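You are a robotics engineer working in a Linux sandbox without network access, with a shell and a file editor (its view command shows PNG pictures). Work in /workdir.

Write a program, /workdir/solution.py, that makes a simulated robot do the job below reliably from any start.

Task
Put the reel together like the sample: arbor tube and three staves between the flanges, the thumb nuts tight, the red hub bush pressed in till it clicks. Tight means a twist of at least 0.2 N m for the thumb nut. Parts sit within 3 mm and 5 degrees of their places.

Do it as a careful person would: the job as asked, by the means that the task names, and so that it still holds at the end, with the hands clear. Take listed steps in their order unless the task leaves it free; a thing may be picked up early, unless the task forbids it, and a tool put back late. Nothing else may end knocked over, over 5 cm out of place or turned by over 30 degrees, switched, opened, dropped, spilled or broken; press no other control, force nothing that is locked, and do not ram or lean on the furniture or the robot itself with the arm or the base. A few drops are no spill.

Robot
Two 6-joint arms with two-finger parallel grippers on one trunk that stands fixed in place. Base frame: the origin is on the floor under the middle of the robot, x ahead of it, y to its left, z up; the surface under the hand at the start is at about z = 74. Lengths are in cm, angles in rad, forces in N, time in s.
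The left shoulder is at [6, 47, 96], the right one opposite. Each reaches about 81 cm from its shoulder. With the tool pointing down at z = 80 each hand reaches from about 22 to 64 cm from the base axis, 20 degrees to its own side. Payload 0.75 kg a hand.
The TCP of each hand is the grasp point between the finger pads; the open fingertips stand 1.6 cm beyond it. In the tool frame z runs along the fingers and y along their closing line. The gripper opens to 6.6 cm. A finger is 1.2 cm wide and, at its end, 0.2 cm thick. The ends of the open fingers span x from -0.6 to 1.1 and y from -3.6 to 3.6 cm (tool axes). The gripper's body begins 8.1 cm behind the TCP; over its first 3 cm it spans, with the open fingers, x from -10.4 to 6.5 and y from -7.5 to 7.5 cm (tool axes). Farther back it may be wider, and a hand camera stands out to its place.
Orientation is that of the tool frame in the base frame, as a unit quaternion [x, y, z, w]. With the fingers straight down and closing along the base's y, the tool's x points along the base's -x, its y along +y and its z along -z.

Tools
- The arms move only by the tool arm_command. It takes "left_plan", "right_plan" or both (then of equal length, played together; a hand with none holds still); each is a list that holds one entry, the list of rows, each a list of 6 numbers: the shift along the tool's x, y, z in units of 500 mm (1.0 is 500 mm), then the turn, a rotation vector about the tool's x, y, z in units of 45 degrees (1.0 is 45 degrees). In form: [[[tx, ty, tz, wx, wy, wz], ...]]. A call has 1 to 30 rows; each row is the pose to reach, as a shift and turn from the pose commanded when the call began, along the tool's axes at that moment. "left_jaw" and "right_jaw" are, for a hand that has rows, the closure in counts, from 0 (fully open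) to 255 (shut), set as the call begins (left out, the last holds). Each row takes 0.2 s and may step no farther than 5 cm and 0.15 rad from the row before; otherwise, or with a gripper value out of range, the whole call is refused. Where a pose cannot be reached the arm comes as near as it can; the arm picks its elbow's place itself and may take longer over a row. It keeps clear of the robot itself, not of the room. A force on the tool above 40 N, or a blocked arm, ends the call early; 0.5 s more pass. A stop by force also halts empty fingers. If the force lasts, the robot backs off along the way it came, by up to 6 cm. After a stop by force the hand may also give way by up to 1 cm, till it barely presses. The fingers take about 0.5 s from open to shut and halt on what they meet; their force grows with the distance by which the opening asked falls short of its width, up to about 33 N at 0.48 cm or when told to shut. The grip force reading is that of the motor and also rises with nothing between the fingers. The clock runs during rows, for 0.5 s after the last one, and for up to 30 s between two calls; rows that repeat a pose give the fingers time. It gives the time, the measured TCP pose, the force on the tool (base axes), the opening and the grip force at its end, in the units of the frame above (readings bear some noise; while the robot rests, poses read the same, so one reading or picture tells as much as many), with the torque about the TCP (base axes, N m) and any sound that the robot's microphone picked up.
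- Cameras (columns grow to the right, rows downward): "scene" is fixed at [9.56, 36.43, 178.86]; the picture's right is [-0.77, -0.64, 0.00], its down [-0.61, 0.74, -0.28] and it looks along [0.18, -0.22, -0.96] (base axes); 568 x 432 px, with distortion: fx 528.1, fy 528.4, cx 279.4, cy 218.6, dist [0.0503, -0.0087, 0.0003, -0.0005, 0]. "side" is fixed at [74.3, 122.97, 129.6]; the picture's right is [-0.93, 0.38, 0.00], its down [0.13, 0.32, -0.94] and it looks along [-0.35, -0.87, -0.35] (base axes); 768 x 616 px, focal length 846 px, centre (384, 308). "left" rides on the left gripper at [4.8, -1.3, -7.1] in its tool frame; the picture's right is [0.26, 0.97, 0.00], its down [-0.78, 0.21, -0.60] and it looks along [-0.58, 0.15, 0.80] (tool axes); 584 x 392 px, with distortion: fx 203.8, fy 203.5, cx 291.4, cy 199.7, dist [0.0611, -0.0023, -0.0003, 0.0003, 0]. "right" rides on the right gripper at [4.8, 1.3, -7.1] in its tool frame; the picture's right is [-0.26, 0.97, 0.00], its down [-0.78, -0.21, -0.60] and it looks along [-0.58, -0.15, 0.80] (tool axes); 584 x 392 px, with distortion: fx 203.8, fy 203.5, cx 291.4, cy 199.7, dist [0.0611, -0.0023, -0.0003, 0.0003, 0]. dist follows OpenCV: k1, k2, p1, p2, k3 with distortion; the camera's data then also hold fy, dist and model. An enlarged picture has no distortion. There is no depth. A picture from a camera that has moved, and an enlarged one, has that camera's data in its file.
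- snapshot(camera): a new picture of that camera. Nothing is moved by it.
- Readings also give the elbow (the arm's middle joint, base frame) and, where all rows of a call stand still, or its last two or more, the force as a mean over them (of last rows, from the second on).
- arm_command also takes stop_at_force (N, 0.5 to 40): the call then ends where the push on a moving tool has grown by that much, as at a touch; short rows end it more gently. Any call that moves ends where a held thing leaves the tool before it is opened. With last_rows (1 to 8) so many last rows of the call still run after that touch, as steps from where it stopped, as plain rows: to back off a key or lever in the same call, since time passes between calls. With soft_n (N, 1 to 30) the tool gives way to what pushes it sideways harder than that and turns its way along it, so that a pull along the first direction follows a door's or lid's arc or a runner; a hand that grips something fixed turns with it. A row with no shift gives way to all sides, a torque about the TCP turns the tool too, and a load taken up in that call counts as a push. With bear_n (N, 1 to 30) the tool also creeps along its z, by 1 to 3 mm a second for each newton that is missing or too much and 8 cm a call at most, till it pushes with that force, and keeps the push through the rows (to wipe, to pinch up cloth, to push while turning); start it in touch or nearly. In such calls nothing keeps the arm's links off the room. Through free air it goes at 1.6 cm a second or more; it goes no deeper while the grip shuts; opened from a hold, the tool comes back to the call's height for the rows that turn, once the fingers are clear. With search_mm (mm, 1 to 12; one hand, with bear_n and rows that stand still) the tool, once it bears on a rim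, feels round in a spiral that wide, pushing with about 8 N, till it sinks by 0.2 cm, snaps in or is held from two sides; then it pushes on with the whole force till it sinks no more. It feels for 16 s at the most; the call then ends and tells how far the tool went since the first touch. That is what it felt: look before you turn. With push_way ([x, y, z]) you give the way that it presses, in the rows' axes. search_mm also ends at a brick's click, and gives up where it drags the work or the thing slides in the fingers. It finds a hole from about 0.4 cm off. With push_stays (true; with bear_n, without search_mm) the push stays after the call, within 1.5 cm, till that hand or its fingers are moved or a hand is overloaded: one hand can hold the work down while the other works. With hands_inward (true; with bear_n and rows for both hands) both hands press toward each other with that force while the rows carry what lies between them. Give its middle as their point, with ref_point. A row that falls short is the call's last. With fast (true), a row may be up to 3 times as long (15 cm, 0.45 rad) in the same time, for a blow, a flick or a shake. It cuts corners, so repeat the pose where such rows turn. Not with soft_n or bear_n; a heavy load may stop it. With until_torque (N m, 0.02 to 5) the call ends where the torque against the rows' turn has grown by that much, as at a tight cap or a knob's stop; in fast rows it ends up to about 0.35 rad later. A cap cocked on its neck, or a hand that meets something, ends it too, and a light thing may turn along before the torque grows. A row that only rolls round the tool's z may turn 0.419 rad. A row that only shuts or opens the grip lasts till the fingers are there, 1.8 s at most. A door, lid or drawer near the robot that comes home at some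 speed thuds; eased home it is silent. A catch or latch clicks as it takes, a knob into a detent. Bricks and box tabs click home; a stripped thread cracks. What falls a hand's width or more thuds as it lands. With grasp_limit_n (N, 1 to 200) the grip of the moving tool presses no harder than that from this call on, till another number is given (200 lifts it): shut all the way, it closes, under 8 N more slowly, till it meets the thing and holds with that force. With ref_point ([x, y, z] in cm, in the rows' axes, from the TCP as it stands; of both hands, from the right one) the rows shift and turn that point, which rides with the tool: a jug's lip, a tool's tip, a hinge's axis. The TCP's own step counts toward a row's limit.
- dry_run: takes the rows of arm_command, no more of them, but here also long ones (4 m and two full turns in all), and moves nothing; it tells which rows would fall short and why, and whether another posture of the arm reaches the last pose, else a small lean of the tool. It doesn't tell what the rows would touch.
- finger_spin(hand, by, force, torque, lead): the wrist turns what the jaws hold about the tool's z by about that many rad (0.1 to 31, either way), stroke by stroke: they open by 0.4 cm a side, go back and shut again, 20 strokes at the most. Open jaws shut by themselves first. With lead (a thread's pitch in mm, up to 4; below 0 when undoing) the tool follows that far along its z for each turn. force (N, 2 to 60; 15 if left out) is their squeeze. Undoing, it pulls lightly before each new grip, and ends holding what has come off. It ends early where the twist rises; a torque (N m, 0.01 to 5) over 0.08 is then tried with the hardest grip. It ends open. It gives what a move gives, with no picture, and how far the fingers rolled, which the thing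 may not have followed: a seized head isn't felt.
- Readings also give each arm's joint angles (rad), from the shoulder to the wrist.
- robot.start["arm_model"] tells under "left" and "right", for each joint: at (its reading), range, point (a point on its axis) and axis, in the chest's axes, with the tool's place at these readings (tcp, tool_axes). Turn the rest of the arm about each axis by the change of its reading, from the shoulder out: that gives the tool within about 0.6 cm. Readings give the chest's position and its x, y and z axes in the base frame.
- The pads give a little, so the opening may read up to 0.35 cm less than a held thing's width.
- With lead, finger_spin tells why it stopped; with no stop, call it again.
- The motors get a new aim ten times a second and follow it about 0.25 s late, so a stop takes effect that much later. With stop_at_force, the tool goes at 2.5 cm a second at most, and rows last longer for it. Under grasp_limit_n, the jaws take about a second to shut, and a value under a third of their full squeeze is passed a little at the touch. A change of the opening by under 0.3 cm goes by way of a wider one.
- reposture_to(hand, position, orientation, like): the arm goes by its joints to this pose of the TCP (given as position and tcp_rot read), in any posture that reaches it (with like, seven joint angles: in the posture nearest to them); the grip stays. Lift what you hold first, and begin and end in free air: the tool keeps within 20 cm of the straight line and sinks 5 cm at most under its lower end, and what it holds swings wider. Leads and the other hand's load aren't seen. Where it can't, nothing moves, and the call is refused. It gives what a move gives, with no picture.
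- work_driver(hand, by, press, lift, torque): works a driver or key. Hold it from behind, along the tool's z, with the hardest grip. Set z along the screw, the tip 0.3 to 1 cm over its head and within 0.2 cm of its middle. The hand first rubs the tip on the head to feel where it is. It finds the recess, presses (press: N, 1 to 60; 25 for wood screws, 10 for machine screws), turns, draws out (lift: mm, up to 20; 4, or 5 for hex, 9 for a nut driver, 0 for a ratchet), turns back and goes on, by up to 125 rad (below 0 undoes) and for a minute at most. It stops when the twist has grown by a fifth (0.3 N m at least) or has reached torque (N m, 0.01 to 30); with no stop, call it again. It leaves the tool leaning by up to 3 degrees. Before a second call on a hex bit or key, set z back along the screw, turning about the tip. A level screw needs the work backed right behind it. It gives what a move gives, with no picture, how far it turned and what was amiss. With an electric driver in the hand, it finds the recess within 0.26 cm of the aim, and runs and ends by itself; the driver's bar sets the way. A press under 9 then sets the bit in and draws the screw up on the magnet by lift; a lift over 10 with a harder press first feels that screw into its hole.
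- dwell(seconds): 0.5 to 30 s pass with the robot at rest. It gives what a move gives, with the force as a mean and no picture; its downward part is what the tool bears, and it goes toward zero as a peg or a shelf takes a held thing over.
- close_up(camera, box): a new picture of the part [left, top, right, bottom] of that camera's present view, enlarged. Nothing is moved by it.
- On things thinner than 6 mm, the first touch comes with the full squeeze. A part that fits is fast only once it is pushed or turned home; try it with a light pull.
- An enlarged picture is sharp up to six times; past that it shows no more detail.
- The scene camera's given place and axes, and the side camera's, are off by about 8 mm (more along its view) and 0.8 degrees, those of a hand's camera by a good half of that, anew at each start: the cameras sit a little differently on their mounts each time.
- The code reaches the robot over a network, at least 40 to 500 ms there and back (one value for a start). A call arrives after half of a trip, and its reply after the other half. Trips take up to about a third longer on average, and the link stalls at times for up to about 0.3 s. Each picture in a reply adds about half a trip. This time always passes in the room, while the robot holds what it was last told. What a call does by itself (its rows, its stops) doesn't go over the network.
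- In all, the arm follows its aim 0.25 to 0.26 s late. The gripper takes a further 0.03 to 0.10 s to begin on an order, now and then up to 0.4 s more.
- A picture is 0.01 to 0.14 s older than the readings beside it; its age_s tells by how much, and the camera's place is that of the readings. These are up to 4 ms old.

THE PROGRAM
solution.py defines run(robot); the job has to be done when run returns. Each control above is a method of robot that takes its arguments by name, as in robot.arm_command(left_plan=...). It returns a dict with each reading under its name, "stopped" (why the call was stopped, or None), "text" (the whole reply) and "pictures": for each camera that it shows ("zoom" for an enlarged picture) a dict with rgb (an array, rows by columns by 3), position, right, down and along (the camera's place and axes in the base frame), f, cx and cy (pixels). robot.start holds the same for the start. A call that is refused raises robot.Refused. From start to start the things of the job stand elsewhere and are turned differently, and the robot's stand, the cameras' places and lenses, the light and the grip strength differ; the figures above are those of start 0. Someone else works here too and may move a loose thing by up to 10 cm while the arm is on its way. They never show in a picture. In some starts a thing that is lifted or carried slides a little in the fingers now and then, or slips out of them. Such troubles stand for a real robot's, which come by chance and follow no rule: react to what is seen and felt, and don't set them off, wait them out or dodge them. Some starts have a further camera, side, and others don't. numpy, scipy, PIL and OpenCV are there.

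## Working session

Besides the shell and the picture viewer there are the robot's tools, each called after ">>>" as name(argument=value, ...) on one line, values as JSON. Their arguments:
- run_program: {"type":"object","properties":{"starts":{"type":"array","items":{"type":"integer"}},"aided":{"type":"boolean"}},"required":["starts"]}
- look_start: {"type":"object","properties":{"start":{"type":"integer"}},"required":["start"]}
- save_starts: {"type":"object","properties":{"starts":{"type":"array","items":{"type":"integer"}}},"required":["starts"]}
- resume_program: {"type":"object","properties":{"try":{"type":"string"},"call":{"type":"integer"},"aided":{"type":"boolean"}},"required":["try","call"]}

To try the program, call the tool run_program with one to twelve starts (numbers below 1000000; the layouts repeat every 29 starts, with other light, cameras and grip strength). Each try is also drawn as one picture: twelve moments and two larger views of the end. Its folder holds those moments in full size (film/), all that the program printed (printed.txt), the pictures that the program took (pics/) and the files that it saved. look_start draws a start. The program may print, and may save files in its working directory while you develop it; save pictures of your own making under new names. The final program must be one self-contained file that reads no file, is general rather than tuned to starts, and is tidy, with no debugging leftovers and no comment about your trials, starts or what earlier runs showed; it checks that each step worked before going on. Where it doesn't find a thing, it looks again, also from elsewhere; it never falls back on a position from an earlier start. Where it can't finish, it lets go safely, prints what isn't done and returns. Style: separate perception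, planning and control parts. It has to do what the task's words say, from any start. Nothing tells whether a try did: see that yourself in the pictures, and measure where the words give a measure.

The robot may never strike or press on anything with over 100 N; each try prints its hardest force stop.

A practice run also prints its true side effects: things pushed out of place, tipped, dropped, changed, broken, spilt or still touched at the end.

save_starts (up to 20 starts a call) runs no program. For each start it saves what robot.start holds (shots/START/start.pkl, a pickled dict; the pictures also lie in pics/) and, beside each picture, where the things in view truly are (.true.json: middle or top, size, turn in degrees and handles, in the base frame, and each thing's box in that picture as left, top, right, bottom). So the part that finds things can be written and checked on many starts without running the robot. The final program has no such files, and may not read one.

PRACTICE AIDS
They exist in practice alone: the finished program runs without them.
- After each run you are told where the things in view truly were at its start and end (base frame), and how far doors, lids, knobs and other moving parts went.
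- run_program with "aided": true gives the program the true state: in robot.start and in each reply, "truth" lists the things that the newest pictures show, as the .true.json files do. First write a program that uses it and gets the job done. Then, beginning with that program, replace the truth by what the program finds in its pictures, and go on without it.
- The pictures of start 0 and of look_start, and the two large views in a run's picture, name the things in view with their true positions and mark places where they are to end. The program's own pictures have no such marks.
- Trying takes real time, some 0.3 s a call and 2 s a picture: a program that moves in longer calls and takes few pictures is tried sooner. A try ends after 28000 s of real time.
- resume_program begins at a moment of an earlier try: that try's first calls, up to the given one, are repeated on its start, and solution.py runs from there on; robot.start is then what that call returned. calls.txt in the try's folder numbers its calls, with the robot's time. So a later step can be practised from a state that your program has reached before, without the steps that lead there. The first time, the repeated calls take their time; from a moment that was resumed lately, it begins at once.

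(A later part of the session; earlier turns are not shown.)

```bash
cd /workdir && cat src/e_finding.py src/f_sight.py
```

```text
from d_hand import *
# ======================================================================
# Perception: finding parts
# ======================================================================


class Part:
    """A part and what is known of it: it lies loose, is in a hand (grip) or is on the reel (seat)."""

    def __init__(self, shape, place):
        self.shape, self.pose = shape, place
        self.hand = self.grip = self.source = self.seat = None
        self.fast = False

    @property
    def centre(self):
        return apply(self.pose, self.shape.middle)

    @property
    def standing(self):
        return (abs(self.pose[2, 2]) if self.shape.reversible else self.pose[2, 2]) > 0.99

    @property
    def loose(self):
        return self.grip is None and self.seat is None


class Colours:
    """Masks of the pixels that may show the table, shadows on it and each material."""

    def __init__(self, picture):
        red, green, blue = np.moveaxis(picture.tones, 2, 0)
        greenness, warmth = green - (red + blue) / 2, red - blue
        greenish = (greenness > 0.04) & (green > red + 0.03) & (np.abs(warmth) < 0.15)
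        if greenish.sum() < 100:
            greenish = ~picture.covered
        else:
            greenish &= greenness > 0.5 * np.percentile(greenness[greenish], 85)
        warmth = warmth - np.clip(np.median(warmth[greenish]), -0.1, 0.1)
        light = green - np.median(green[greenish])
        usual = np.median(greenness[greenish])
        self.table = (greenness > 0.55 * usual) & (np.abs(warmth) < 0.1) & (light > -0.6)
        self.shadow = (greenness > 0.7 * usual) & (np.abs(warmth) < 0.14) & (light < -0.28)
        ruddy = (red - green > 0.2) & (red - green > 2.2 * (green - blue))
        warm = (warmth > 0.14) & ~ruddy
        masks = {"red": ruddy, "wood": warm & (light > -0.3), "black": (light < -0.28) & ~warm & ~ruddy,
                 "card": warm & (red - green > 0.06), "brass": warm | ((light > 0.2) & ~self.table & ~ruddy)}
        self.masks = {name: mask & ~picture.covered for name, mask in masks.items()}


def opened(mask, size):
    size = max(int(size), 1) | 1
    return cv2.morphologyEx(mask.astype(np.uint8), cv2.MORPH_OPEN,
                            cv2.getStructuringElement(cv2.MORPH_ELLIPSE, (size, size))) > 0


def filled_hull(mask):
    """The convex hull of a mask's large patches."""
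    _, labels, stats, _ = cv2.connectedComponentsWithStats(opened(mask, 7).astype(np.uint8))
    result = np.zeros(mask.shape, np.uint8)
    if len(stats) > 1:
        large = 1 + np.flatnonzero(stats[1:, -1] > 0.2 * stats[1:, -1].max())
        cv2.fillConvexPoly(result, cv2.convexHull(cv2.findNonZero(np.isin(labels, large).astype(np.uint8))), 1)
    return result > 0


def share_in(mask, picture, pixels):
    column, row = np.rint(pixels[picture.shows(pixels, 0)]).astype(int).T
    return mask[row, column].sum() / (len(row) + 1)


def likeness(sighting, colours):
    """How well edges and colour bear out a fitted shape, from 0 to 1."""
    if len(sighting.miss) < 12:
        return 0.0
    pixels, across = sighting.outline(sighting.in_camera())
    rim = (sighting.edges[:, 10] > 0) & (sighting.edges[:, 12] == MATERIALS.index(sighting.shape.material))
    coloured = share_in(colours.masks[sighting.shape.material], sighting.picture, (pixels - 2.5 * across)[rim])
    return support([sighting]) * min(1.0, coloured / 0.6)


def bystanders(picture, parts):
    """Sightings that only serve to hide what lies behind them."""
    return [Sighting(picture, [Unknown(picture.pose)], part.shape, [Unknown(part.pose)], used=False) for part in parts]


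def resting_sighting(picture, shape, place, rise=0.3):
    """A sighting of a part that may slide and turn; unless it stands on the table, it may lie askew too."""
    foot = pose(apply(place, shape.middle))
    turns = shape.period or abs(place[2, 2]) < 0.99
    tip = 0.004 if place[2, 2] > 0.999 and place[2, 3] < TABLE + 0.6 else 0.06
    slide_link = Unknown(foot, (2, 2, rise), (tip, tip, 0.3 if turns else 0))
    return Sighting(picture, [Unknown(picture.pose)], shape, [slide_link, Unknown(inv(foot) @ place)])


def resting_poses(shape, tilts, level):
    """Poses of a part on a level face, at the given tilts and all yaws that differ."""
    step = math.radians(8 if shape.period else 15)
    return [shape.resting(UP * level, yaw, tilt) for tilt in tilts for yaw in
            np.arange(0, (shape.period or step / 2) if tilt % 180 == 0 else math.pi * (2 - shape.reversible), step)]


def best_match(picture, shape, spot, stances, others):
    """Likeness and pose of the best fit of a shape near a spot, over its ways to rest."""
    radius = picture.pixels_per_cm(spot) * np.clip(0.6 * shape.radius, 2.0, 4.0)
    around = bystanders(picture, [part for part in others if norm(part.centre - spot) < part.shape.radius + 14])
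    trials = []
    for stance in stances:
        middle = apply(stance, shape.middle)
        place = shifted(stance, picture.point_at(picture.pixels_of(spot), middle[2]) - middle)
        sighting = resting_sighting(picture, shape, place, 0.008 * norm(picture.pose[:3, 3] - spot))
        if traced([sighting]):
            trials.append((*best_shifts([sighting], radius, 1)[0], sighting))
    best, colours = (0.0, None), Colours(picture)
    for _, shift, sighting in sorted(trials, key=lambda trial: -trial[0])[:3]:
        slide([sighting], free_links([sighting]), shift)
        fit([sighting] + around, (9, 5, 3))
        best = max(best, (likeness(sighting, colours), settled(sighting)), key=lambda match: match[0])
    return best


def identify(picture, shape, spot, level, others):
    """Likeness and pose of a part near a spot: standing if that fits well, else lying in any way."""
    best = (0.0, None)
    for tilt in shape.tilts:
        score, place = best_match(picture, shape, spot, resting_poses(shape, [tilt], level), others)
        if score > best[0] + 0.02:
            best = (score, place)
        if best[0] > 0.8 and not tilt:
            break
    return best


def settled(sighting, leeway=0.0):
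    """The fitted pose of a resting part, moved along the line of sight to within a leeway of its proper height."""
    link, picture = sighting.place[0], sighting.picture
    height = link.guess[2, 3] + np.clip(link.change()[2], -leeway, leeway)
    middle = picture.point_at(picture.pixels_of(link.value[:3, 3]), height)
    turn = link.value[:3, :3] if tilt_of(link.value) > 0.04 else rot(UP * yaw_of(link.value))
    return pose(middle, turn) @ sighting.place[1].value


def erase(mask, picture, part):
    pixels = picture.pixels_of(apply(part.pose, part.shape.hull))
    corners = cv2.convexHull(np.clip(pixels, -5000, 5000).astype(np.int32))
    cv2.fillConvexPoly(mask, corners, 0)
    cv2.polylines(mask, [corners], True, 0, 5)


def within_reach(picture):
    """A mask of the pixels that show the table's level where an arm may get to."""
    rays = picture.rays(np.dstack(np.meshgrid(*map(np.arange, picture.size)))) @ picture.pose[:3, :3].T
    spots = picture.pose[:2, 3] + rays[..., :2] * (TABLE - picture.pose[2, 3]) / np.minimum(rays[..., 2:], -0.01)
    return np.linalg.norm(np.abs(spots) - SHOULDER, axis=2) < FARTHEST


def discs(colours, scale):
    """A mask for each large wooden disc in a picture."""
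    wood = opened(~opened(~opened(colours.masks["wood"], 1.5 * scale), 7 * scale), 7 * scale)
    count, labels = cv2.connectedComponents(wood.astype(np.uint8))
    return [cv2.dilate((labels == label).astype(np.uint8), np.ones((5, 5))) > 0 for label in range(1, count)
            if colours.table[labels == label].mean() < 0.2]


def find(camera, overview, shape, count, known):
    """Up to so many parts of a shape, other than the known ones, that a camera shows on the table."""
    colours = Colours(overview)
    scale = overview.f / (overview.pose[2, 3] - TABLE)
    table = cv2.erode(filled_hull(colours.table).astype(np.uint8), np.ones((3, 3)), iterations=int(0.8 * scale)) > 0
    mask = colours.masks[shape.material] & table & ~colours.shadow & within_reach(overview)
    for disc in discs(colours, scale):
        is_sample = (colours.masks["red"] & disc).sum() > 4 * scale ** 2
        if is_sample or shape.material in ("card", "brass"):
            mask &= ~disc
    mask = mask.astype(np.float32)
    for part in known:
        erase(mask, overview, part)
    found, least = {}, 0.7 if shape.material == "wood" else 0.52
    for _ in range(count + 5):
        density = cv2.GaussianBlur(mask, (0, 0), 0.45 * shape.radius * scale)
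        sure = [part for part, score in found.items() if score > least + 0.17]
        if len(sure) == count or density.max() < 0.04:
            break
        pixel = np.unravel_index(density.argmax(), density.shape)[::-1]
        cv2.circle(mask, tuple(map(int, pixel)), int(max(0.8 * shape.radius, 2) * scale), 0, -1)
        spot = overview.point_at(pixel, TABLE + (1 if shape.material == "wood" else shape.height / 2))
        picture = camera.shoot(spot, max(shape.radius + 5, 9))
        score, place = identify(picture, shape, spot, TABLE, known + sure)
        if score > least:
            part = Part(shape, place)
            foot = overview.pixels_of(np.array([[*part.centre[:2], TABLE]]))
            if share_in(table, overview, foot) and all(norm(part.centre - other.centre) > 2 for other in found):
                found[part] = score - 0.1 * (not part.standing)
                erase(mask, overview, part)
        say('find', shape.name, spot.round(), round(score, 2), place is not None and round(tilt_of(place), 2))
    return sorted(found, key=found.get, reverse=True)[:count]


def find_on(camera, middle, shape, known):
    """A part of a shape that has come to lie on the flange whose top has the given middle, as a list."""
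    picture, cell = camera.shoot(middle, 14), 0.2
    steps = np.arange(-10, 10.01, cell)
    points = middle + np.array([(x, y, 0.03) for x in steps for y in steps])
    pixels = picture.pixels_of(points)
    bare = picture.shows(pixels) & (np.linalg.norm(points - middle, axis=1) < LOWER.radius)
    for part in known:
        bare &= ~part.shape.hides(apply(inv(part.pose), picture.pose[:3, 3]), apply(inv(part.pose), points))
    bare = cv2.erode(bare.reshape(len(steps), -1).astype(np.uint8), np.ones((3, 3))) > 0
    if not bare.any():
        return []
    tones = picture.sample(pixels.reshape(*bare.shape, 2))
    odd = (bare * np.clip(contrast(tones - np.median(tones[bare], axis=0)) - 0.12, 0, 0.3)).astype(np.float32)
    for _ in range(4):
        peak = cv2.GaussianBlur(odd, (0, 0), 0.45 * shape.radius / cell).argmax()
        cv2.circle(odd, divmod(int(peak), len(steps))[::-1], int(2.2 / cell), 0, -1)
        spot = points[peak] + UP
        score, place = identify(camera.shoot(spot, shape.radius + 6), shape, spot, middle[2], known)
        say('find_on', shape.name, spot.round(), round(score, 2))
        if score > 0.58:
            return [Part(shape, place)]
    return []
from e_finding import *
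# ======================================================================
# Perception: the cameras and the state of the bench
# ======================================================================


def cover_fingers(picture, arm):
    """Marks the pixels that an arm's fingers hide."""
    mask = np.zeros(picture.covered.shape, np.uint8)
    for points in both_fingers(FINGER_WEDGE, arm.opening) + both_fingers(FINGER_ROOT, arm.opening):
        corners = cv2.convexHull(np.rint(picture.pixels_of(apply(arm.tool, points))).astype(np.int32))
        cv2.fillConvexPoly(mask, corners, 1)
        cv2.polylines(mask, [corners], True, 1, 4 + int(picture.f / 100))
    picture.cover(mask)


def cover_edges(picture, shape, place):
    """Marks the pixels along the edges of a shape, so that they are not taken for another's."""
    sighting = Sighting(picture, [Unknown(picture.pose)], shape, [Unknown(place)])
    sighting.trace([sighting], pitch=1.5)
    mask = np.zeros(picture.covered.shape, np.uint8)
    for column, row in np.rint(sighting.pixels):
        cv2.circle(mask, (int(column), int(row)), 2, 1, -1)
    picture.cover(mask)


class Camera:
    """A camera that is fixed in the room."""

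    def __init__(self, robot, name):
        self.robot, self.name = robot, name
        lens = robot.start["pictures"][name]
        self.first = Picture(lens)
        self.bulge = lens.get("dist", [0])[0]
        self.offset = np.zeros(3)

    def place(self):
        return shifted(self.first.given, self.offset)

    def shoot(self, spot=None, radius=0.0):
        """A picture of the whole view, or an enlarged one of a ball around a spot."""
        lens = self.first
        low, high = np.zeros(2), lens.size.astype(float)
        if spot is not None:
            point = apply(inv(self.place()), spot)
            flat = point[:2] / max(point[2], 1.0)
            half = np.minimum(lens.f * radius / max(point[2], 1.0) * lens.size / lens.size[1], lens.size / 2)
            middle = np.clip(lens.centre + lens.f * flat * (1 + self.bulge * flat @ flat), half, lens.size - half)
            low, high = np.ceil(middle - half), np.floor(middle + half)
        return self.developed(Picture(self.robot.close_up(camera=self.name, box=[*low, *high])["pictures"]["zoom"]))

    def developed(self, picture):
        picture.pose = self.place()
        return picture


class HandCamera(Camera):
    """A hand's camera.  It also calibrates its own mount and the joint offsets of its arm."""

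    def __init__(self, robot, arm):
        super().__init__(robot, arm.side)
        self.arm = arm
        self.given_mount = self.mount = inv(arm.read) @ self.first.given
        self.fixes = []

    def place(self):
        return self.arm.tool @ self.mount

    def developed(self, picture):
        self.arm.refine(picture.given @ inv(self.given_mount))
        picture.pose = self.place()
        cover_fingers(picture, self.arm)
        return picture

    def finger_sighting(self, mount):
        picture = self.shoot()
        picture.covered[:] = False
        return Sighting(picture, [mount], Fingers(self.arm.opening), [])

    def calibrate_mount(self):
        """Finds where the camera sits from the outline of the fingers; tells whether that worked."""
        mount = Unknown(self.given_mount, 0.8, 0.006)
        sightings = []
        for opening in (3.0, FULL_OPENING):
            self.arm.set_opening(opening)
            sightings.append(self.finger_sighting(mount))
        along_view = [pose((0, 0, step / 4)) for step in range(-9, 10)]
        seek(sightings[1:], mount, 50, along_view, (14, 8, 4), 5)
        fit(sightings, (8, 4, 3))
        say("mount", support(sightings))
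        if support(sightings) < 0.68:
            return False
        self.mount = mount.value
        return True

    def take_fix(self, flange):
        """Notes the camera's true pose relative to the bare lower flange; tells whether that worked."""
        spot = flange[:3, 3] + 3 * UP
        picture = self.shoot(spot, 14 + 0.15 * norm(spot - self.place()[:3, 3]))
        place = Unknown(picture.pose, 1.5, 0.06)
        sighting = Sighting(picture, [place], LOWER, [Unknown(flange)])
        score = seek([sighting], place, 0.25 * picture.f, reaches=(20, 14, 8, 5, 3))
        show(picture, [sighting], f"fix {score:.2f} {place.doubt()[3:].max():.4f} {place.change().round(2)}")
        if score < 0.65:
            return False
        spread = 0.25 * place.covariance + np.diag(np.repeat([0.04, 0.0015], 3) ** 2)
        self.fixes.append((self.arm.joints, inv(flange) @ place.value, np.linalg.inv(np.linalg.cholesky(spread))))
        return True

    def calibrate_arm(self, flange, doubt):
        """Fits the arm's offsets to the fixes; returns the flange's pose that goes with them."""
        linkage, first = self.arm.linkage, self.fixes[0][0]
        spreads = np.r_[[0.04] * 6, [0.35] * 3, doubt, doubt, doubt / 50]

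        def adopt(values):
            linkage.offsets, linkage.base = values[:6], values[6:9]
            return flange @ upright(values[9], values[10], 0, values[11])

        def residuals(values):
            moved = adopt(values)
            misses = [weights @ gap(inv(moved @ seen) @ linkage.forward(joints) @ self.mount, np.eye(4))
                      for joints, seen, weights in self.fixes]
            drift = gap(linkage.forward(first), self.arm.nominal.forward(first))[:3] / 0.5
            return np.r_[np.concatenate(misses), drift, values / spreads]

        result = least_squares(residuals, np.zeros(12), loss="soft_l1", f_scale=2.0, x_scale="jac")
        say("  rms", result.fun[:-15].reshape(-1, 6).std(0).round(1))
        return adopt(result.x)


class Bench:
    """What is known of the parts and the table."""

    def __init__(self):
        self.reel, self.parts, self.table = None, [], None
        self.vacant = []

    def all_parts(self, but=None):
        return [part for part in [self.reel] + self.parts if part is not but and part.grip is None]

    def of_shape(self, shape):
        return [part for part in self.parts if part.shape is shape]

    def seated(self, shape=None):
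        return [part for part in self.parts if part.seat is not None and shape in (None, part.shape)]

    def move_reel(self, place):
        self.reel.pose = upright(*place[:3, 3], yaw_of(place))
        for part in self.seated():
            part.pose = self.reel.pose @ part.seat

    def from_edge(self, point):
        return cv2.pointPolygonTest(self.table, (float(point[0]), float(point[1])), True)

    def flange_tops(self, but=None):
        """The middles of those faces of the flanges on which a part may come to lie."""
        flanges = self.of_shape(UPPER) + [self.reel] * (not self.seated(UPPER))
        return [apply(flange.pose, UP * PLATE) for flange in flanges if flange is not but]

    def level_under(self, part):
        return max([top[2] for top in self.flange_tops(part) if norm((top - part.centre)[:2]) < LOWER.radius] + [TABLE])

    def free_seats(self, shape):
        taken = [part.seat[:2, 3] for part in self.seated(shape)]
        return [seat for seat in SEATS[shape] if all(norm(seat[:2, 3] - other) > 2 for other in taken)]

    def missing(self, shape):
        return len(SEATS[shape]) - len(self.of_shape(shape))

    def find_table(self, overview):
        rim = cv2.convexHull(cv2.findNonZero(filled_hull(Colours(overview).table).astype(np.uint8)))[:, 0]
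        self.table = np.array([overview.point_at(pixel, TABLE)[:2] for pixel in rim], np.float32)

    def find_reel(self, camera, overview):
        """Looks for the lower flange, with what is on it by now; tells whether it was seen."""
        if self.seated():
            with contextlib.suppress(Trouble):
                self.view_reel(camera.shoot(self.reel.centre, 22), doubt=12, twist=math.pi)
                self.view_reel(camera.shoot(self.reel.centre + 6 * UP, 12), doubt=1, twist=math.pi)
                return True
            return False
        found = find(camera, overview, LOWER, 1, [])
        self.reel = found[0] if found else self.reel
        return bool(found)

    def find_parts(self, camera, overview):
        """Looks for the missing parts on the table, then on the flanges; tells whether all are known now.

        What shows up on a spot that a close look has just found vacant is passed over.
        """
        for part in self.seated():
            if not part.fast:
                self.check_seat(camera.shoot(self.reel.centre + 5 * UP, 14), part, part.seat)
        for shape in (UPPER, BUSH, TUBE, STAVE, NUT):
            if self.missing(shape):
                vacant = [part.centre for part in self.vacant if part.shape is shape]
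                found = find(camera, overview, shape, self.missing(shape) + len(vacant), self.all_parts())
                credible = [part for part in found if all(norm(part.centre - spot) > 1.5 for spot in vacant)]
                self.parts += credible[:self.missing(shape)]
        for shape in filter(self.missing, SEATS):
            for seat in self.free_seats(shape):
                if self.missing(shape):
                    picture = camera.shoot(self.reel.centre + 5 * UP, 14)
                    self.check_seat(picture, Part(shape, self.reel.pose @ seat), seat)
            for top in self.flange_tops():
                if self.missing(shape) and shape is not UPPER:
                    self.parts += find_on(camera, top, shape, self.all_parts())
        return not any(map(self.missing, SEATS))

    def refresh(self, picture, part, doubt=2.0):
        """Corrects the pose of a loose part from a picture taken close by."""
        sighting = resting_sighting(picture, part.shape, part.pose)
        near = [other for other in self.all_parts(part) if norm(other.centre - part.centre) < 25]
        seek([sighting] + bystanders(picture, near), sighting.place[0], doubt * picture.pixels_per_cm(part.centre),
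             fan(UP, doubt / 10 if part.shape.period or not part.standing else 0, 0.05))
        score, place = likeness(sighting, Colours(picture)), settled(sighting, 0.8)
        show(picture, [sighting], f"refresh {part.shape.name} {score:.2f} {sighting.place[0].change().round(2)}")
        if score < 0.77:
            rival = identify(picture, part.shape, part.centre, self.level_under(part), near)
            say("rival", rival[0])
            if rival[0] > max(score + 0.03, 0.58):
                score, place = rival
        if score < 0.52:
            self.vacant.append(part)
            raise Trouble(f"the {part.shape.name} is not where it was")
        turns = [(norm(gap(like, part.pose)[3:]), like) for like in part.shape.like_poses(place)]
        turn, part.pose = min(turns, key=lambda option: option[0])
        if turn > 0.35:
            raise Misjudged(f"the {part.shape.name} lies otherwise than it seemed")

    def reel_sightings(self, picture, link):
        camera = [Unknown(picture.pose)]
        return [Sighting(picture, camera, LOWER, [link])] + [
            Sighting(picture, camera, part.shape, [link, Unknown(part.seat, (0.05, 0.05, 0.02), (0.003, 0.003, 0.01))])
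            for part in self.seated()]

    def view_reel(self, picture, doubt=2.0, twist=0.1, in_front=()):
        """Measures the reel, with some parts in front of it; returns its pose as this camera sees it."""
        link = Unknown(self.reel.pose, (doubt, doubt, 0.35), (0.005, 0.005, 0.02 + twist))
        sightings = self.reel_sightings(picture, link) + bystanders(picture, in_front)
        seek(sightings, link, doubt * picture.pixels_per_cm(self.reel.centre), starts=2)
        score = seek(sightings, link, 2, fan(UP, twist, 0.035), (6, 3), 2 + int(twist))
        show(picture, sightings, f"reel {score:.2f} {link.change().round(3)} sd {link.doubt().round(3)} {[round(s.agreement(), 2) for s in sightings if s.used]}")
        if score < 0.5:
            raise Trouble("the reel is not where it was")
        foot = link.value[:3, 3]
        level = np.clip(foot[2], TABLE - 0.4, TABLE + 0.5)
        self.move_reel(pose(picture.point_at(picture.pixels_of(foot), level), link.value[:3, :3]))
        return link.value

    def fit_on_reel(self, picture, shape, reel_pose, place):
        """Sightings of the reel and, last, of a shape fitted from a place on it."""
        reel, middle, aside = Unknown(reel_pose, 0.3, 0.01), pose(shape.middle), SEAT_LEEWAY[shape].aside / 3
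        sightings = self.reel_sightings(picture, reel)
        link = Unknown(place @ middle, (aside, aside, 0.3), (0.02, 0.02, 0.1 if shape.period else 0))
        sightings.append(Sighting(picture, sightings[0].camera, shape, [reel, link, Unknown(inv(middle))]))
        fit(sightings, (10, 6, 4, 3))
        return sightings

    def check_seat(self, picture, part, seat, **doubts):
        """Books a part as seated, as loose where it sits askew, or as missing where it is not there."""
        leeway = SEAT_LEEWAY[part.shape]
        part.seat, part.pose = None, self.reel.pose @ seat
        reel = self.view_reel(picture, in_front=[part], **doubts)
        guesses = [seat @ upright(0, 0, height, yaw) for height in np.arange(0, leeway.above, 0.65)
                   for yaw in (np.linspace(-0.3, 0.3, 7) if part.shape is STAVE else [0])]
        with_it = max((self.fit_on_reel(picture, part.shape, reel, guess) for guess in guesses), key=merit)
        without = self.reel_sightings(picture, Unknown(reel))
        fit(without, (3,))
        own = with_it[-1]
        _, middle, _ = own.place
        off = np.maximum(np.abs(gap(middle.value, seat @ pose(part.shape.middle))) - middle.doubt(), 0)
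        show(picture, [own], f"seat {part.shape.name} {own.agreement():.2f} {gap(middle.value, seat @ pose(part.shape.middle)).round(3)} sd {middle.doubt().round(3)} gain {(merit(with_it) - merit(without)) / (own.edges[:, 9].sum() + 1e-6):.2f}")
        part.pose = self.reel.pose @ chained(own.place[1:])
        self.parts = [other for other in self.parts if other is not part]
        if own.agreement() > 0.55 and merit(with_it) - merit(without) > 0.14 * own.edges[:, 9].sum():
            self.parts.append(part)
            if norm(off[:2]) < leeway.aside and off[2] < leeway.above and norm(off[3:]) < leeway.turn:
                part.seat = seat

    def find_cover(self, picture):
        """Looks from the side for an upper flange that has been left on the rods; tells whether it is there."""
        seat = SEATS[UPPER][0]
        with contextlib.suppress(Trouble):
            self.check_seat(picture, Part(UPPER, self.reel.pose @ seat), seat)
        if not self.of_shape(UPPER):
            link = Unknown(raised(self.reel.pose, ROD_TOP - 0.4), (3.0, 3.0, 0.6), (0.2, 0.2, 1.0))
            sighting = Sighting(picture, [Unknown(picture.pose)], UPPER, [link])
            tips = [np.eye(4)] + [pose(rotation=rot(0.24 * heading(k * math.pi / 6))) for k in range(12)]
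            seek([sighting], link, 4 * picture.pixels_per_cm(link.value[:3, 3]), tips, (24, 16, 10, 6, 3), 8)
            seek([sighting], link, 2, fan(UP, THIRD / 2, 0.05), (6, 3))
            say("cover", likeness(sighting, Colours(picture)), link.change().round(2))
            if likeness(sighting, Colours(picture)) > 0.7:
                self.parts.append(Part(UPPER, link.value))
        return bool(self.of_shape(UPPER))


def view_grip(picture, part, slip):
    """Corrects how a part sits in a hand, where it may have slid by about so much."""
    tool = part.hand.tool
    cover_fingers(picture, part.hand)
    twist = 0.08 if part.shape.period else 0.0
    link = Unknown(tool @ pose(PINCH), (1.5 * slip, 0.1, 1.5 * slip), (0.02, slip / 2, twist))
    held = pose(-PINCH) @ part.grip
    sighting = Sighting(picture, [Unknown(picture.pose)], part.shape, [link, Unknown(held)])
    score = seek([sighting], link, 70 * slip, fan((0, 1, 0), slip, 0.04))
    if part.shape is STAVE:
        # A stave looks much the same when it is moved along its own arc.
        along_arc = fan(held[:3, 2], 0.15, 0.05, apply(held, (-ROD_CIRCLE, 0, 0)))
        score = seek([sighting], link, 0, along_arc, (6, 3), len(along_arc))
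    show(picture, [sighting], f"grip {score:.2f} {link.change().round(3)} sd {link.doubt().round(3)}")
    if score > 0.4:
        part.grip = inv(tool) @ chained(sighting.place)
    part.pose = tool @ part.grip
```

```bash
cd /workdir && ./L runs/046_start255 | sed -n 80,135p; ls runs/046_start255 | head -30; ls runs/046_start255/pics | head -50 | tr '\n' ' '; cat dev/mm.py
```

```text
[92] find_on stave [ 46. -12. 76.] 0.35
[93] find_on stave [ 51. -19. 76.] 0.09
[94] find_on stave [49. -7. 76.] 0.18
[97] find lower flange [ 53. -11. 75.] 0.09 0.0
[98] find lower flange [72. -8. 75.] 0.37 0.0
[99] find lower flange [52. -2. 75.] 0.05 0.0
[100] find stave [ 52. -24. 77.] 0.44 1.57
[101] find stave [ 71. -14. 77.] 0.24 1.57
[102] v27 reel 0.73 [-0.041 0.227 -0.103 0. -0. -0.014] [0.86]
[102] v28 seat stave 0.04 [ 0.002 -0.004 -0.05 0.002 0. -0.303] gain -0.24
[103] v29 reel 0.83 [-0.113 -0.109 0.133 0.001 -0. 0.007] [0.9]
[103] v30 seat stave 0.00 [0. 0. 0. 0. 0. 0.1] gain -809254.51
[104] v31 reel 0.81 [-0.029 -0.009 0.021 0.001 0. -0.002] [0.88]
[104] v32 seat stave 0.08 [ 0.001 -0.002 -0.022 0.001 0.001 0.278] gain -0.41
[107] find_on stave [58. -8. 76.] 0.05
[108] find_on stave [58. -7. 76.] 0.05
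[109] find_on stave [ 54. -13. 76.] 0.57
[110] find_on stave [58. -7. 76.] 0.06
[113] find lower flange [55. 19. 75.] 0.0 False
[114] v33 reel 0.00 [0. 0. 0. 0. 0. 0.] [0.0]
[114] TROUBLE the reel is not where it was
[115] CHECKPOINT 9 True
[118] find lower flange [48. -8. 75.] 0.95 0.0
[119] find upper flange [46. 18. 75.] 0.91 0.0
[120] find hub bush [29. 1. 75.] 0.93 0.0
[121] find arbor tube [ 31. -13. 78.] 0.64 0.0
[122] find stave [ 49. -26. 77.] 0.17 0.0
[123] find stave [ 38. -43. 77.] 0.13 0.0
[124] find stave [ 64. -24. 77.] 0.93 0.0
[125] find stave [21. -4. 77.] 0.07 0.0
[126] find stave [21. 4. 77.] 0.0 False
[127] find stave [ 21. -12. 77.] 0.0 False
[128] find stave [21. 12. 77.] 0.0 False
[129] find thumb nut [ 25. -37. 75.] 0.79 0.0
[130] find thumb nut [ 26. -27. 75.] 0.78 0.0
[131] find thumb nut [ 37. -31. 75.] 0.83 0.0
[132] v34 reel 0.96 [ 0.118 -0.08 -0.376 0.005 0. -0. ] [0.98]
[132] v35 seat stave 0.16 [ 0.014 -0.023 0.221 0.005 0.012 0.297] gain -0.29
[133] v36 reel 0.96 [ 0.004 -0.007 -0.035 0.004 0.001 0.001] [0.97]
[133] v37 seat stave 0.19 [-0.002 0.027 -0.102 -0.003 -0.004 0.014] gain -0.18
[134] v38 reel 0.96 [-0.002 -0.002 0.006 0.004 0.001 -0.001] [0.97]
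[134] v39 seat stave 0.14 [-0.004 0.019 -0.131 -0.007 -0. -0.317] gain -0.22
[136] find_on stave [47. 18. 76.] 0.0
[137] find_on stave [50. 20. 76.] 0.0
[138] find_on stave [44. 19. 76.] 0.0
[139] find_on stave [47. 14. 76.] 0.0
[141] find_on stave [48. -9. 76.] 0.24
[142] find_on stave [46. -4. 76.] 0.09
[143] find_on stave [56. -7. 76.] 0.32
[144] find_on stave [ 48. -13. 76.] 0.0
[147] find lower flange [ 41. -14. 75.] 0.21 0.0
[148] find lower flange [49. -7. 75.] 0.92 0.0
[149] find stave [ 52. -24. 77.] 0.47 1.57
[150] find stave [ 70. -11. 77.] 0.33 0.0
[151] find stave [ 48. -25. 77.] 0.72 0.0
[152] v40 reel 0.90 [-0.014 -0.008 0.043 -0.005 -0.005 -0.006] [0.92]
calls.txt
ck_1.pkl
ck_115.pkl
ck_190.pkl
ck_260.pkl
ck_328.pkl
ck_395.pkl
ck_468.pkl
ck_537.pkl
ck_609.pkl
ck_679.pkl
film
film.png
log.txt
notes.pkl
pics
printed.txt
solution.py
v001.jpg
v002.jpg
v003.jpg
v004.jpg
v005.jpg
v006.jpg
v007.jpg
v008.jpg
v009.jpg
v010.jpg
v011.jpg
v012.jpg
000_left.json 000_left.png 000_right.json 000_right.png 000_scene.json 000_scene.png 000_side.json 000_side.png 008_zoom.json 008_zoom.png 009_zoom.json 009_zoom.png 013_zoom.json 013_zoom.png 015_zoom.json 015_zoom.png 016_zoom.json 016_zoom.png 019_zoom.json 019_zoom.png 021_zoom.json 021_zoom.png 025_zoom.json 025_zoom.png 027_zoom.json 027_zoom.png 030_zoom.json 030_zoom.png 032_zoom.json 032_zoom.png 038_zoom.json 038_zoom.png 040_zoom.json 040_zoom.png 041_zoom.json 041_zoom.png 044_zoom.json 044_zoom.png 046_zoom.json 046_zoom.png 050_zoom.json 050_zoom.png 053_zoom.json 053_zoom.png 055_zoom.json 055_zoom.png 058_zoom.json 058_zoom.png 060_zoom.json 060_zoom.png import sys; sys.path.append('/workdir'); from mont import mont; import cv2
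L=[a.split(':') for a in sys.argv[1:]]
n=len(L); cols=1 if n==1 else 2 if n<=4 else 3
mont([cv2.imread('/workdir/runs/%s_start%s/v%03d.jpg'%(a,s,int(k))) for a,s,k in L],cols,'/workdir/view/a.png',{1:1,2:.6,3:.45}[cols])
```

```bash
cd /workdir && sed -n 45,62p runs/046_start255/calls.txt | cut -c1-160; ls runs/046_start255/pics | grep png | sed -n 20,40p | tr '\n' ' '; cat dev/ck.py; cat mont.py; grep -m3 -n -i truth runs/046_start255/log.txt | cut -c1-900
```

```text
45 91.6 s arm_command
46 91.8 s close_up
47 96.4 s arm_command
48 96.6 s close_up
49 96.9 s close_up
50 97.6 s close_up
51 97.9 s close_up
52 98.5 s close_up
53 99.1 s close_up
54 99.5 s close_up
55 100.1 s close_up
56 100.9 s close_up
57 101.8 s close_up
58 102.4 s close_up
59 103.3 s close_up
60 104.2 s close_up
61 104.8 s close_up
62 105.4 s close_up
046_zoom.png 050_zoom.png 053_zoom.png 055_zoom.png 058_zoom.png 060_zoom.png 062_zoom.png 063_zoom.png 064_zoom.png 065_zoom.png 066_zoom.png 067_zoom.png 068_zoom.png 069_zoom.png 070_zoom.png 072_zoom.png 073_zoom.png 074_zoom.png 075_zoom.png 076_zoom.png 077_zoom.png import sys; sys.path+=['/workdir/dev']
from off import *
import i_job,pickle
from i_job import *
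def load(f):
    class U(pickle.Unpickler):
        def persistent_load(s,k): return None if k=='robot' else getattr(i_job,k)
    return U(open(f,'rb')).load()
import sys,cv2,numpy as np
def mont(files,cols,out,scale=1.0):
    ims=[cv2.imread(f) if isinstance(f,str) else f for f in files]
    ims=[cv2.resize(i,None,fx=scale,fy=scale,interpolation=cv2.INTER_AREA if scale<1 else cv2.INTER_CUBIC) for i in ims]
    h=max(i.shape[0] for i in ims);w=max(i.shape[1] for i in ims)
    rows=(len(ims)+cols-1)//cols
    M=np.zeros((rows*h,cols*w,3),np.uint8)
    for k,i in enumerate(ims):
        M[k//cols*h:k//cols*h+i.shape[0],k%cols*w:k%cols*w+i.shape[1]]=i
        if isinstance(files[k],str): cv2.putText(M,files[k][-34:],(k%cols*w+4,k//cols*h+14),0,0.45,(0,255,255),1)
    cv2.imwrite(out,M)
if __name__=='__main__':
    mont(sys.argv[4:],int(sys.argv[1]),sys.argv[3],float(sys.argv[2]))
```

View /workdir/runs/046_start255/pics/000_scene.png

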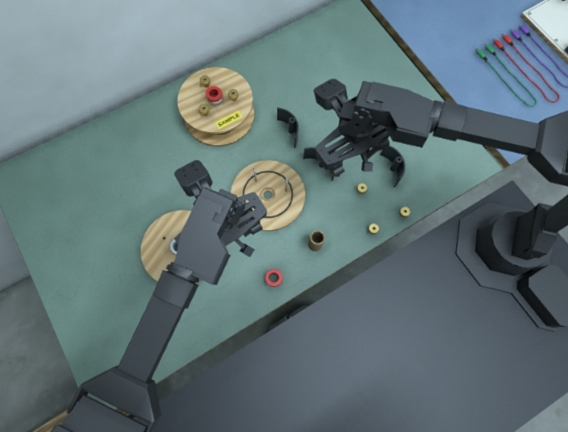

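```bash
cd /workdir && P=runs/046_start255/pics; python mont.py 3 0.55 view/a.png $P/058_zoom.png $P/060_zoom.png $P/066_zoom.png $P/067_zoom.png $P/068_zoom.png $P/069_zoom.png $P/070_zoom.png $P/072_zoom.png $P/073_zoom.png; cat dev/off.py; cat src/c_fitting.py
```

```text
from viz import *; from g_planning import *; import pickle,glob,builtins
builtins.say=lambda*a:print(*a); builtins.note=lambda*a,**k:None
SHOWN=[]
def _show(p,S,t=''): SHOWN.append((p,list(S),t))
builtins.show=_show
SHAPES={s.name:s for s in(LOWER,UPPER,TUBE,STAVE,NUT,BUSH)}
def rundir(d=None):
    return sorted(glob.glob('/workdir/runs/%s*'%(d or '')))[-1]
def notes(d=None): return pickle.load(open(rundir(d)+'/notes.pkl','rb'))
def picture(k):
    P=k['pose']; p=Picture(dict(rgb=cv2.imdecode(k['png'],1),f=k['f'],cx=k['centre'][0]+.5,cy=k['centre'][1]+.5,position=P[:3,3],right=P[:3,0],down=P[:3,1],along=P[:3,2]))
    p.covered=np.unpackbits(k['covered'])[:p.covered.size].reshape(p.covered.shape)>0; p.things=k['things']; p.text=k['text']; p.k=k['k']; return p
def pics(d=None): return {k['k']:k for kind,n,k in notes(d) if kind=='pic'}
def sights(p):
    S=[Sighting(p,[Unknown(p.pose)],SHAPES[n],[Unknown(T)]) for n,T,G,u in p.things]; fit(S,(3,)); return S
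def crop(p,S,c,r,size=600,gamma=.6,text=None):
    q=p.pixels_of(c); h=r*p.pixels_per_cm(c); s=size/(2*h)
    M=np.array([[s,0,size/2-s*q[0]],[0,s,size/2-s*q[1]]]); im=cv2.warpAffine((255*(p.rgb[...,::-1]/255.)**gamma).astype(np.uint8),M,(size,size),flags=cv2.INTER_CUBIC)
    for x in S:
        if x.picture is p and len(x.edges):
            px,_=x.outline(x.in_camera()); ok=np.abs(x.miss)<1.3*x.tolerance() if len(x.miss)==len(px) else np.zeros(len(px),bool)
            for a,o in zip(px*s+M[:,2],ok): cv2.circle(im,tuple((a*8).round().astype(int).tolist()),12,(0,255,0) if o else (255,0,255),-1,cv2.LINE_AA,3)
    if text: cv2.putText(im,text,(4,16),0,0.5,(0,255,255),1)
    return im
if __name__=='__main__':
    # off.py RUN radius k... : crops around the origin of the last thing
    P=pics(sys.argv[1].strip('-')); ims=[]
    for k in sys.argv[3:]:
        p=picture(P[int(k)]); ims.append(crop(p,sights(p),p.things[-1][1][:3,3],float(sys.argv[2]),text=k))
    mont(ims,min(len(ims),2 if len(ims)<5 else 3),'/workdir/view/a.png',1 if len(ims)<5 else .7)
from b_shapes import *
# ======================================================================
# Perception: fitting shapes to the edges in pictures
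# ======================================================================


class Picture:
    """An undistorted picture with its lens data and the camera pose that came with it."""

    def __init__(self, data):
        self.rgb = np.ascontiguousarray(data["rgb"], np.uint8)
        self.f = float(data["f"])
        self.centre = np.array([data["cx"], data["cy"]], float) - 0.5
        self.size = np.array(self.rgb.shape[1::-1])
        self.given = pose(data["position"], squared_up(np.c_[data["right"], data["down"], data["along"]]))
        self.pose = self.given
        self.tones = cv2.GaussianBlur(np.log(self.rgb.astype(np.float32) + 40), (0, 0), 0.8)
        self.covered = np.zeros(self.rgb.shape[:2], bool)
        self._edge_maps = None

    def project(self, points):
        return points[..., :2] / np.maximum(points[..., 2:], 0.05) * self.f + self.centre

    def rays(self, pixels):
        flat = (np.asarray(pixels, float) - self.centre) / self.f
        return np.concatenate([flat, np.ones_like(flat[..., :1])], -1)

    def pixels_of(self, points):
        return self.project(apply(inv(self.pose), points))

    def pixels_per_cm(self, point):
        return self.f / max(apply(inv(self.pose), point)[2], 3.0)

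    def point_at(self, pixel, height):
        ray = self.pose[:3, :3] @ self.rays(pixel)
        return self.pose[:3, 3] + ray * (height - self.pose[2, 3]) / min(ray[2], -0.01)

    def cover(self, mask):
        self.covered, self._edge_maps = self.covered | (mask > 0), None

    def shows(self, pixels, margin=3):
        inside = np.all((pixels >= margin) & (pixels <= self.size - 1 - margin), axis=-1)
        column, row = np.clip(np.rint(pixels), 0, self.size - 1).astype(int).T
        return inside & ~self.covered[row, column]

    def sample(self, pixels):
        return cv2.remap(self.tones, pixels.astype(np.float32), None, cv2.INTER_LINEAR, borderMode=cv2.BORDER_REPLICATE)

    def edge_maps(self, pad=120):
        """Padded half-size maps of nearness to an edge, one for each of twelve directions."""
        if self._edge_maps is None:
            right, down = (cv2.Sobel(self.tones, -1, *order) / 8 for order in ((1, 0), (0, 1)))
            angles = [k * math.pi / 12 for k in range(12)]
            steps = [contrast(right * math.cos(angle) + down * math.sin(angle)) for angle in angles]
            self._edge_maps = []
            for k in range(12):
                size = np.maximum(steps[k] - 1.5 * steps[k - 6] - 0.012, 0) * ~self.covered
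                near = cv2.GaussianBlur(cv2.dilate(size / (size + 0.04), np.ones((3, 3))), (0, 0), 1.5)
                self._edge_maps.append(np.pad(near[::2, ::2], pad))
        return self._edge_maps, pad


class Unknown:
    """A pose to be estimated, with the spread of its guess along and about its own axes."""

    def __init__(self, guess, shift=0.0, turn=0.0, covariance=0.0):
        self.guess, self.value = guess.copy(), guess.copy()
        self.covariance = np.diag(np.r_[np.ones(3) * shift, np.ones(3) * turn] ** 2 + 1e-10) + covariance
        self.stiffness = np.linalg.inv(self.covariance)
        self.free = self.covariance.max() > 1e-9

    def change(self):
        change = inv(self.guess) @ self.value
        return np.r_[change[:3, 3], rotvec(change)]

    def surprise(self):
        return float(self.change() @ self.stiffness @ self.change())

    def doubt(self):
        return np.sqrt(np.diag(self.covariance))


def chained(chain):
    result = np.eye(4)
    for link in chain:
        result = result @ link.value
    return result


class Sighting:
    """One shape in one picture.  Camera and shape are placed by chains of poses from a common frame."""

    CANDIDATES = 4

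    def __init__(self, picture, camera, shape, place, used=True):
        self.picture, self.camera, self.shape, self.place, self.used = picture, camera, shape, place, used
        self.edges = np.zeros((0, 14))
        self.miss = np.zeros(0)

    def in_camera(self):
        return inv(chained(self.camera)) @ chained(self.place)

    def trace(self, others, pitch=5.0, margin=3):
        """Samples the edges that the camera should see."""
        frame = self.in_camera()
        eye = inv(frame)[:3, 3]
        edges = self.shape.edges(eye, pitch * norm(eye - self.shape.middle) / self.picture.f)
        points = apply(frame, edges[:, :3] + 0.012 * edges[:, 6:9])
        keep = (points[:, 2] > 0.5) & self.picture.shows(self.picture.project(points), margin)
        edges, points = edges[keep], points[keep]
        for other in others:
            if other.picture is self.picture and len(edges):
                back = inv(other.in_camera())
                keep = ~other.shape.hides(back[:3, 3], apply(back, points))
                edges, points = edges[keep], points[keep]
        self.edges = edges
        self.pixels, self.across = self.outline(frame)

    def outline(self, frame):
        """Pixels of the sampled edges, and their normals pointing out of the shape."""
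        pixels, ahead, outside = (self.picture.project(apply(frame, self.edges[:, :3] + step))
                                  for step in (0, 0.01 * self.edges[:, 3:6], 0.01 * self.edges[:, 6:9]))
        across = unit((ahead - pixels)[:, ::-1] * [1, -1])
        return pixels, across * np.where(((outside - pixels) * across).sum(1) < 0, -1, 1)[:, None]

    def search(self, reach):
        """Finds the strongest steps in tone across each sampled edge."""
        offsets = np.arange(-reach - 2, reach + 2.01, 1.0)
        line = self.pixels[:, None] + offsets[:, None] * self.across[:, None]
        along = 1.5 * self.across[:, None, ::-1] * [1, -1]
        left, middle, right = (self.picture.sample(line + k * along) for k in (-1, 0, 1))
        tones = (left + middle + right) / 3
        step = (tones[:, 2:] - tones[:, :-2]) / 2
        size = contrast(step)
        sideways = contrast((right - left)[:, 1:-1] / 3)
        low, peak, high = size[:, :-2], size[:, 1:-1], size[:, 2:]
        found = (peak > low) & (peak >= high) & (peak > 0.018) & (peak > 1.5 * sideways[:, 1:-1])
        found &= self.picture.shows(line[:, 2:-2].reshape(-1, 2), 0).reshape(found.shape)
        worth = found * peak / (peak + 0.06) * self.plausible(step[:, 1:-1])
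        where = offsets[2:-2] + 0.5 * (high - low) / np.maximum(2 * peak - low - high, 1e-6) * found
        best = np.argsort(-worth, axis=1)[:, :self.CANDIDATES]
        self.worth = np.take_along_axis(worth, best, 1)
        self.where = np.take_along_axis(where, best, 1)

    def plausible(self, step):
        """Weighs steps by whether they go the way they should where the material ends."""
        expected = LEAVING[self.edges[:, 12].astype(int)] * self.edges[:, 10:11]
        return np.where((step * expected[:, None]).sum(2) < -0.004, 0.15, 1.0)

    def match(self, scale):
        """Residuals in pixels and weights of the candidates that suit the present poses best."""
        moved = ((self.picture.project(apply(self.in_camera(), self.edges[:, :3])) - self.pixels) * self.across).sum(1)
        miss = self.where - moved[:, None]
        weight = self.worth / (1 + (miss / scale) ** 2) ** 2
        best = weight.argmax(1)[:, None]
        self.weight = np.take_along_axis(weight, best, 1)[:, 0] * self.edges[:, 9]
        self.miss = np.where(self.weight > 0, np.take_along_axis(miss, best, 1)[:, 0], 99.0)

    def slopes(self):
        """For each free pose in the chains: how the edges move across themselves as it changes."""
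        points = apply(self.in_camera(), self.edges[:, :3])
        pull = np.c_[self.across, -(self.across * points[:, :2]).sum(1) / points[:, 2]] * self.picture.f / points[:, 2:]
        for sign, chain in ((-1, self.camera), (1, self.place)):
            for i, link in enumerate(chain):
                if link.free:
                    back = inv(chained(chain[:i + 1])) @ chained(self.camera)
                    local = pull @ back[:3, :3].T
                    yield link, sign * np.c_[local, np.cross(apply(back, points), local)]

    def tolerance(self):
        """How far, in pixels, a true edge may lie from the model's."""
        return 0.9 + 0.02 * self.picture.f / norm(apply(self.in_camera(), self.shape.middle))

    def agreement(self):
        """The share of the expected edges that the picture bears out."""
        if len(self.miss) < 8:
            return 0.0
        return float(np.average(np.abs(self.miss) < 1.3 * self.tolerance(), weights=self.edges[:, 9]))


LEAVING = np.array([{"wood": (-1, 0.5, 0.5), "black": (0.3, 0.3, 0.3), "red": (-1, 1, 0)}.get(name, (0, 0, 0))
                    for name in MATERIALS])


def contrast(step):
    """Size of a step in log tones; a change of hue counts for more than one of brightness."""
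    grey = step.mean(-1)
    return np.sqrt(grey ** 2 + 2.5 * ((step - grey[..., None]) ** 2).sum(-1))


def free_links(sightings):
    return list({id(link): link for s in sightings for link in s.camera + s.place if link.free}.values())


def traced(sightings, pitch=4.0):
    """Those of the sightings that are to be fitted and have edges in view."""
    for sighting in sightings:
        sighting.miss = np.zeros(0)
        if sighting.used:
            sighting.trace(sightings, pitch)
    return [sighting for sighting in sightings if sighting.used and len(sighting.edges)]


def improve(active, links, slack):
    """One robust Gauss-Newton step on the free poses."""
    slot = {id(link): slice(6 * i, 6 * i + 6) for i, link in enumerate(links)}
    matrix, vector = np.zeros((6 * len(links),) * 2), np.zeros(6 * len(links))
    for sighting in active:
        scale = max(slack, sighting.tolerance())
        sighting.match(scale)
        rows = np.zeros((len(sighting.edges), len(vector)))
        for link, slope in sighting.slopes():
            rows[:, slot[id(link)]] += slope
        weighted = rows.T * sighting.weight / scale ** 2
        matrix += weighted @ rows
        vector += weighted @ sighting.miss
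    for link in links:
        own = slot[id(link)]
        matrix[own, own] += link.stiffness
        vector[own] -= link.stiffness @ link.change()
    covariance = np.linalg.inv(matrix)
    change = covariance @ vector
    for link in links:
        own = slot[id(link)]
        link.value = link.value @ pose(change[own][:3], rot(change[own][3:]))
        link.covariance = covariance[own, own]


def fit(sightings, reaches=(10, 5, 3)):
    """Moves the free poses till the shapes' edges lie on those in the pictures."""
    links = free_links(sightings)
    for reach in reaches:
        active = traced(sightings)
        for sighting in active:
            sighting.search(int(reach + sighting.tolerance()))
        for share in (0.6, 0.45, 0.3, 0.22, 0.15) if links else ():
            improve(active, links, share * reach)
        for sighting in active:
            sighting.match(sighting.tolerance())


def support(sightings):
    """The share of all the sightings' edges that the pictures bear out."""
    counts = np.array([len(sighting.miss) for sighting in sightings])
    return float(counts @ [sighting.agreement() for sighting in sightings] / (counts.sum() + 10))


def best_shifts(active, radius, count):
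    """Scores and pixel shifts at which the traced edges of one picture meet the most edges."""
    maps, pad = active[0].picture.edge_maps()
    pixels, across = (np.concatenate([getattr(s, name) for s in active]) for name in ("pixels", "across"))
    weights = np.concatenate([s.edges[:, 9] for s in active])
    directions = np.rint(np.arctan2(across[:, 1], across[:, 0]) / math.pi * len(maps)).astype(int) % len(maps)
    half = int(min(radius / 2, pad - 1))
    score = np.zeros((2 * half + 1,) * 2, np.float32)
    for (column, row), direction, weight in zip(np.rint(pixels / 2).astype(int) + pad, directions, weights):
        score += np.float32(weight) * maps[direction][row - half:row + half + 1, column - half:column + half + 1]
    score /= weights.sum() + 5
    found = []
    for _ in range(count):
        row, column = np.unravel_index(score.argmax(), score.shape)
        found.append((float(score[row, column]), 2.0 * np.array([column - half, row - half])))
        score[max(row - 3, 0):row + 4, max(column - 3, 0):column + 4] = -1
    return found


def slide(active, links, shift):
    """Changes the free poses so that the traced edges move by a shift in pixels."""
    for sighting in active:
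        sighting.where, sighting.worth = (sighting.across @ shift)[:, None], np.ones((len(sighting.edges), 1))
    for slack in (max(norm(shift), 4), max(norm(shift) / 3, 4), 4):
        improve(active, links, slack)


def merit(sightings):
    """A measure to choose among rival fits: edges that are found count for it, and missing ones against it."""
    return sum((s.weight - 0.15 * s.edges[:, 9]).sum() for s in sightings if len(s.miss))


def seek(sightings, link, radius, turns=(np.eye(4),), reaches=(10, 6, 3), starts=3):
    """Fits sightings in one picture from a rough guess of one pose.

    Each turn of that pose is tried at all shifts within a radius in pixels, and the best are fitted.
    """
    links = free_links(sightings)

    def state():
        return [each.value for each in links]

    def restore(values):
        for each, value in zip(links, values):
            each.value = value

    trials, first, middle = [], state(), link.value
    for turn in turns:
        link.value = middle @ turn
        active = traced(sightings)
        if active:
            trials += [(score, shift, state()) for score, shift in best_shifts(active, radius, 2)]
    fits = []
    for _, shift, values in sorted(trials, key=lambda trial: -trial[0])[:starts] + [(0, np.zeros(2), first)]:
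        restore(values)
        slide(traced(sightings), links, shift)
        fit(sightings, reaches)
        fits.append((merit(sightings) - link.surprise(), state()))
    restore(max(fits, key=lambda result: result[0])[1])
    fit(sightings, (3,))
    return support(sightings)


def fan(axis, extent, step, pivot=(0, 0, 0)):
    """Turns about an axis through a pivot, either way."""
    count = round(extent / step)
    return [pose(pivot, rot(np.multiply(axis, step * k))) @ inv(pose(pivot)) for k in range(-count, count + 1)]
```

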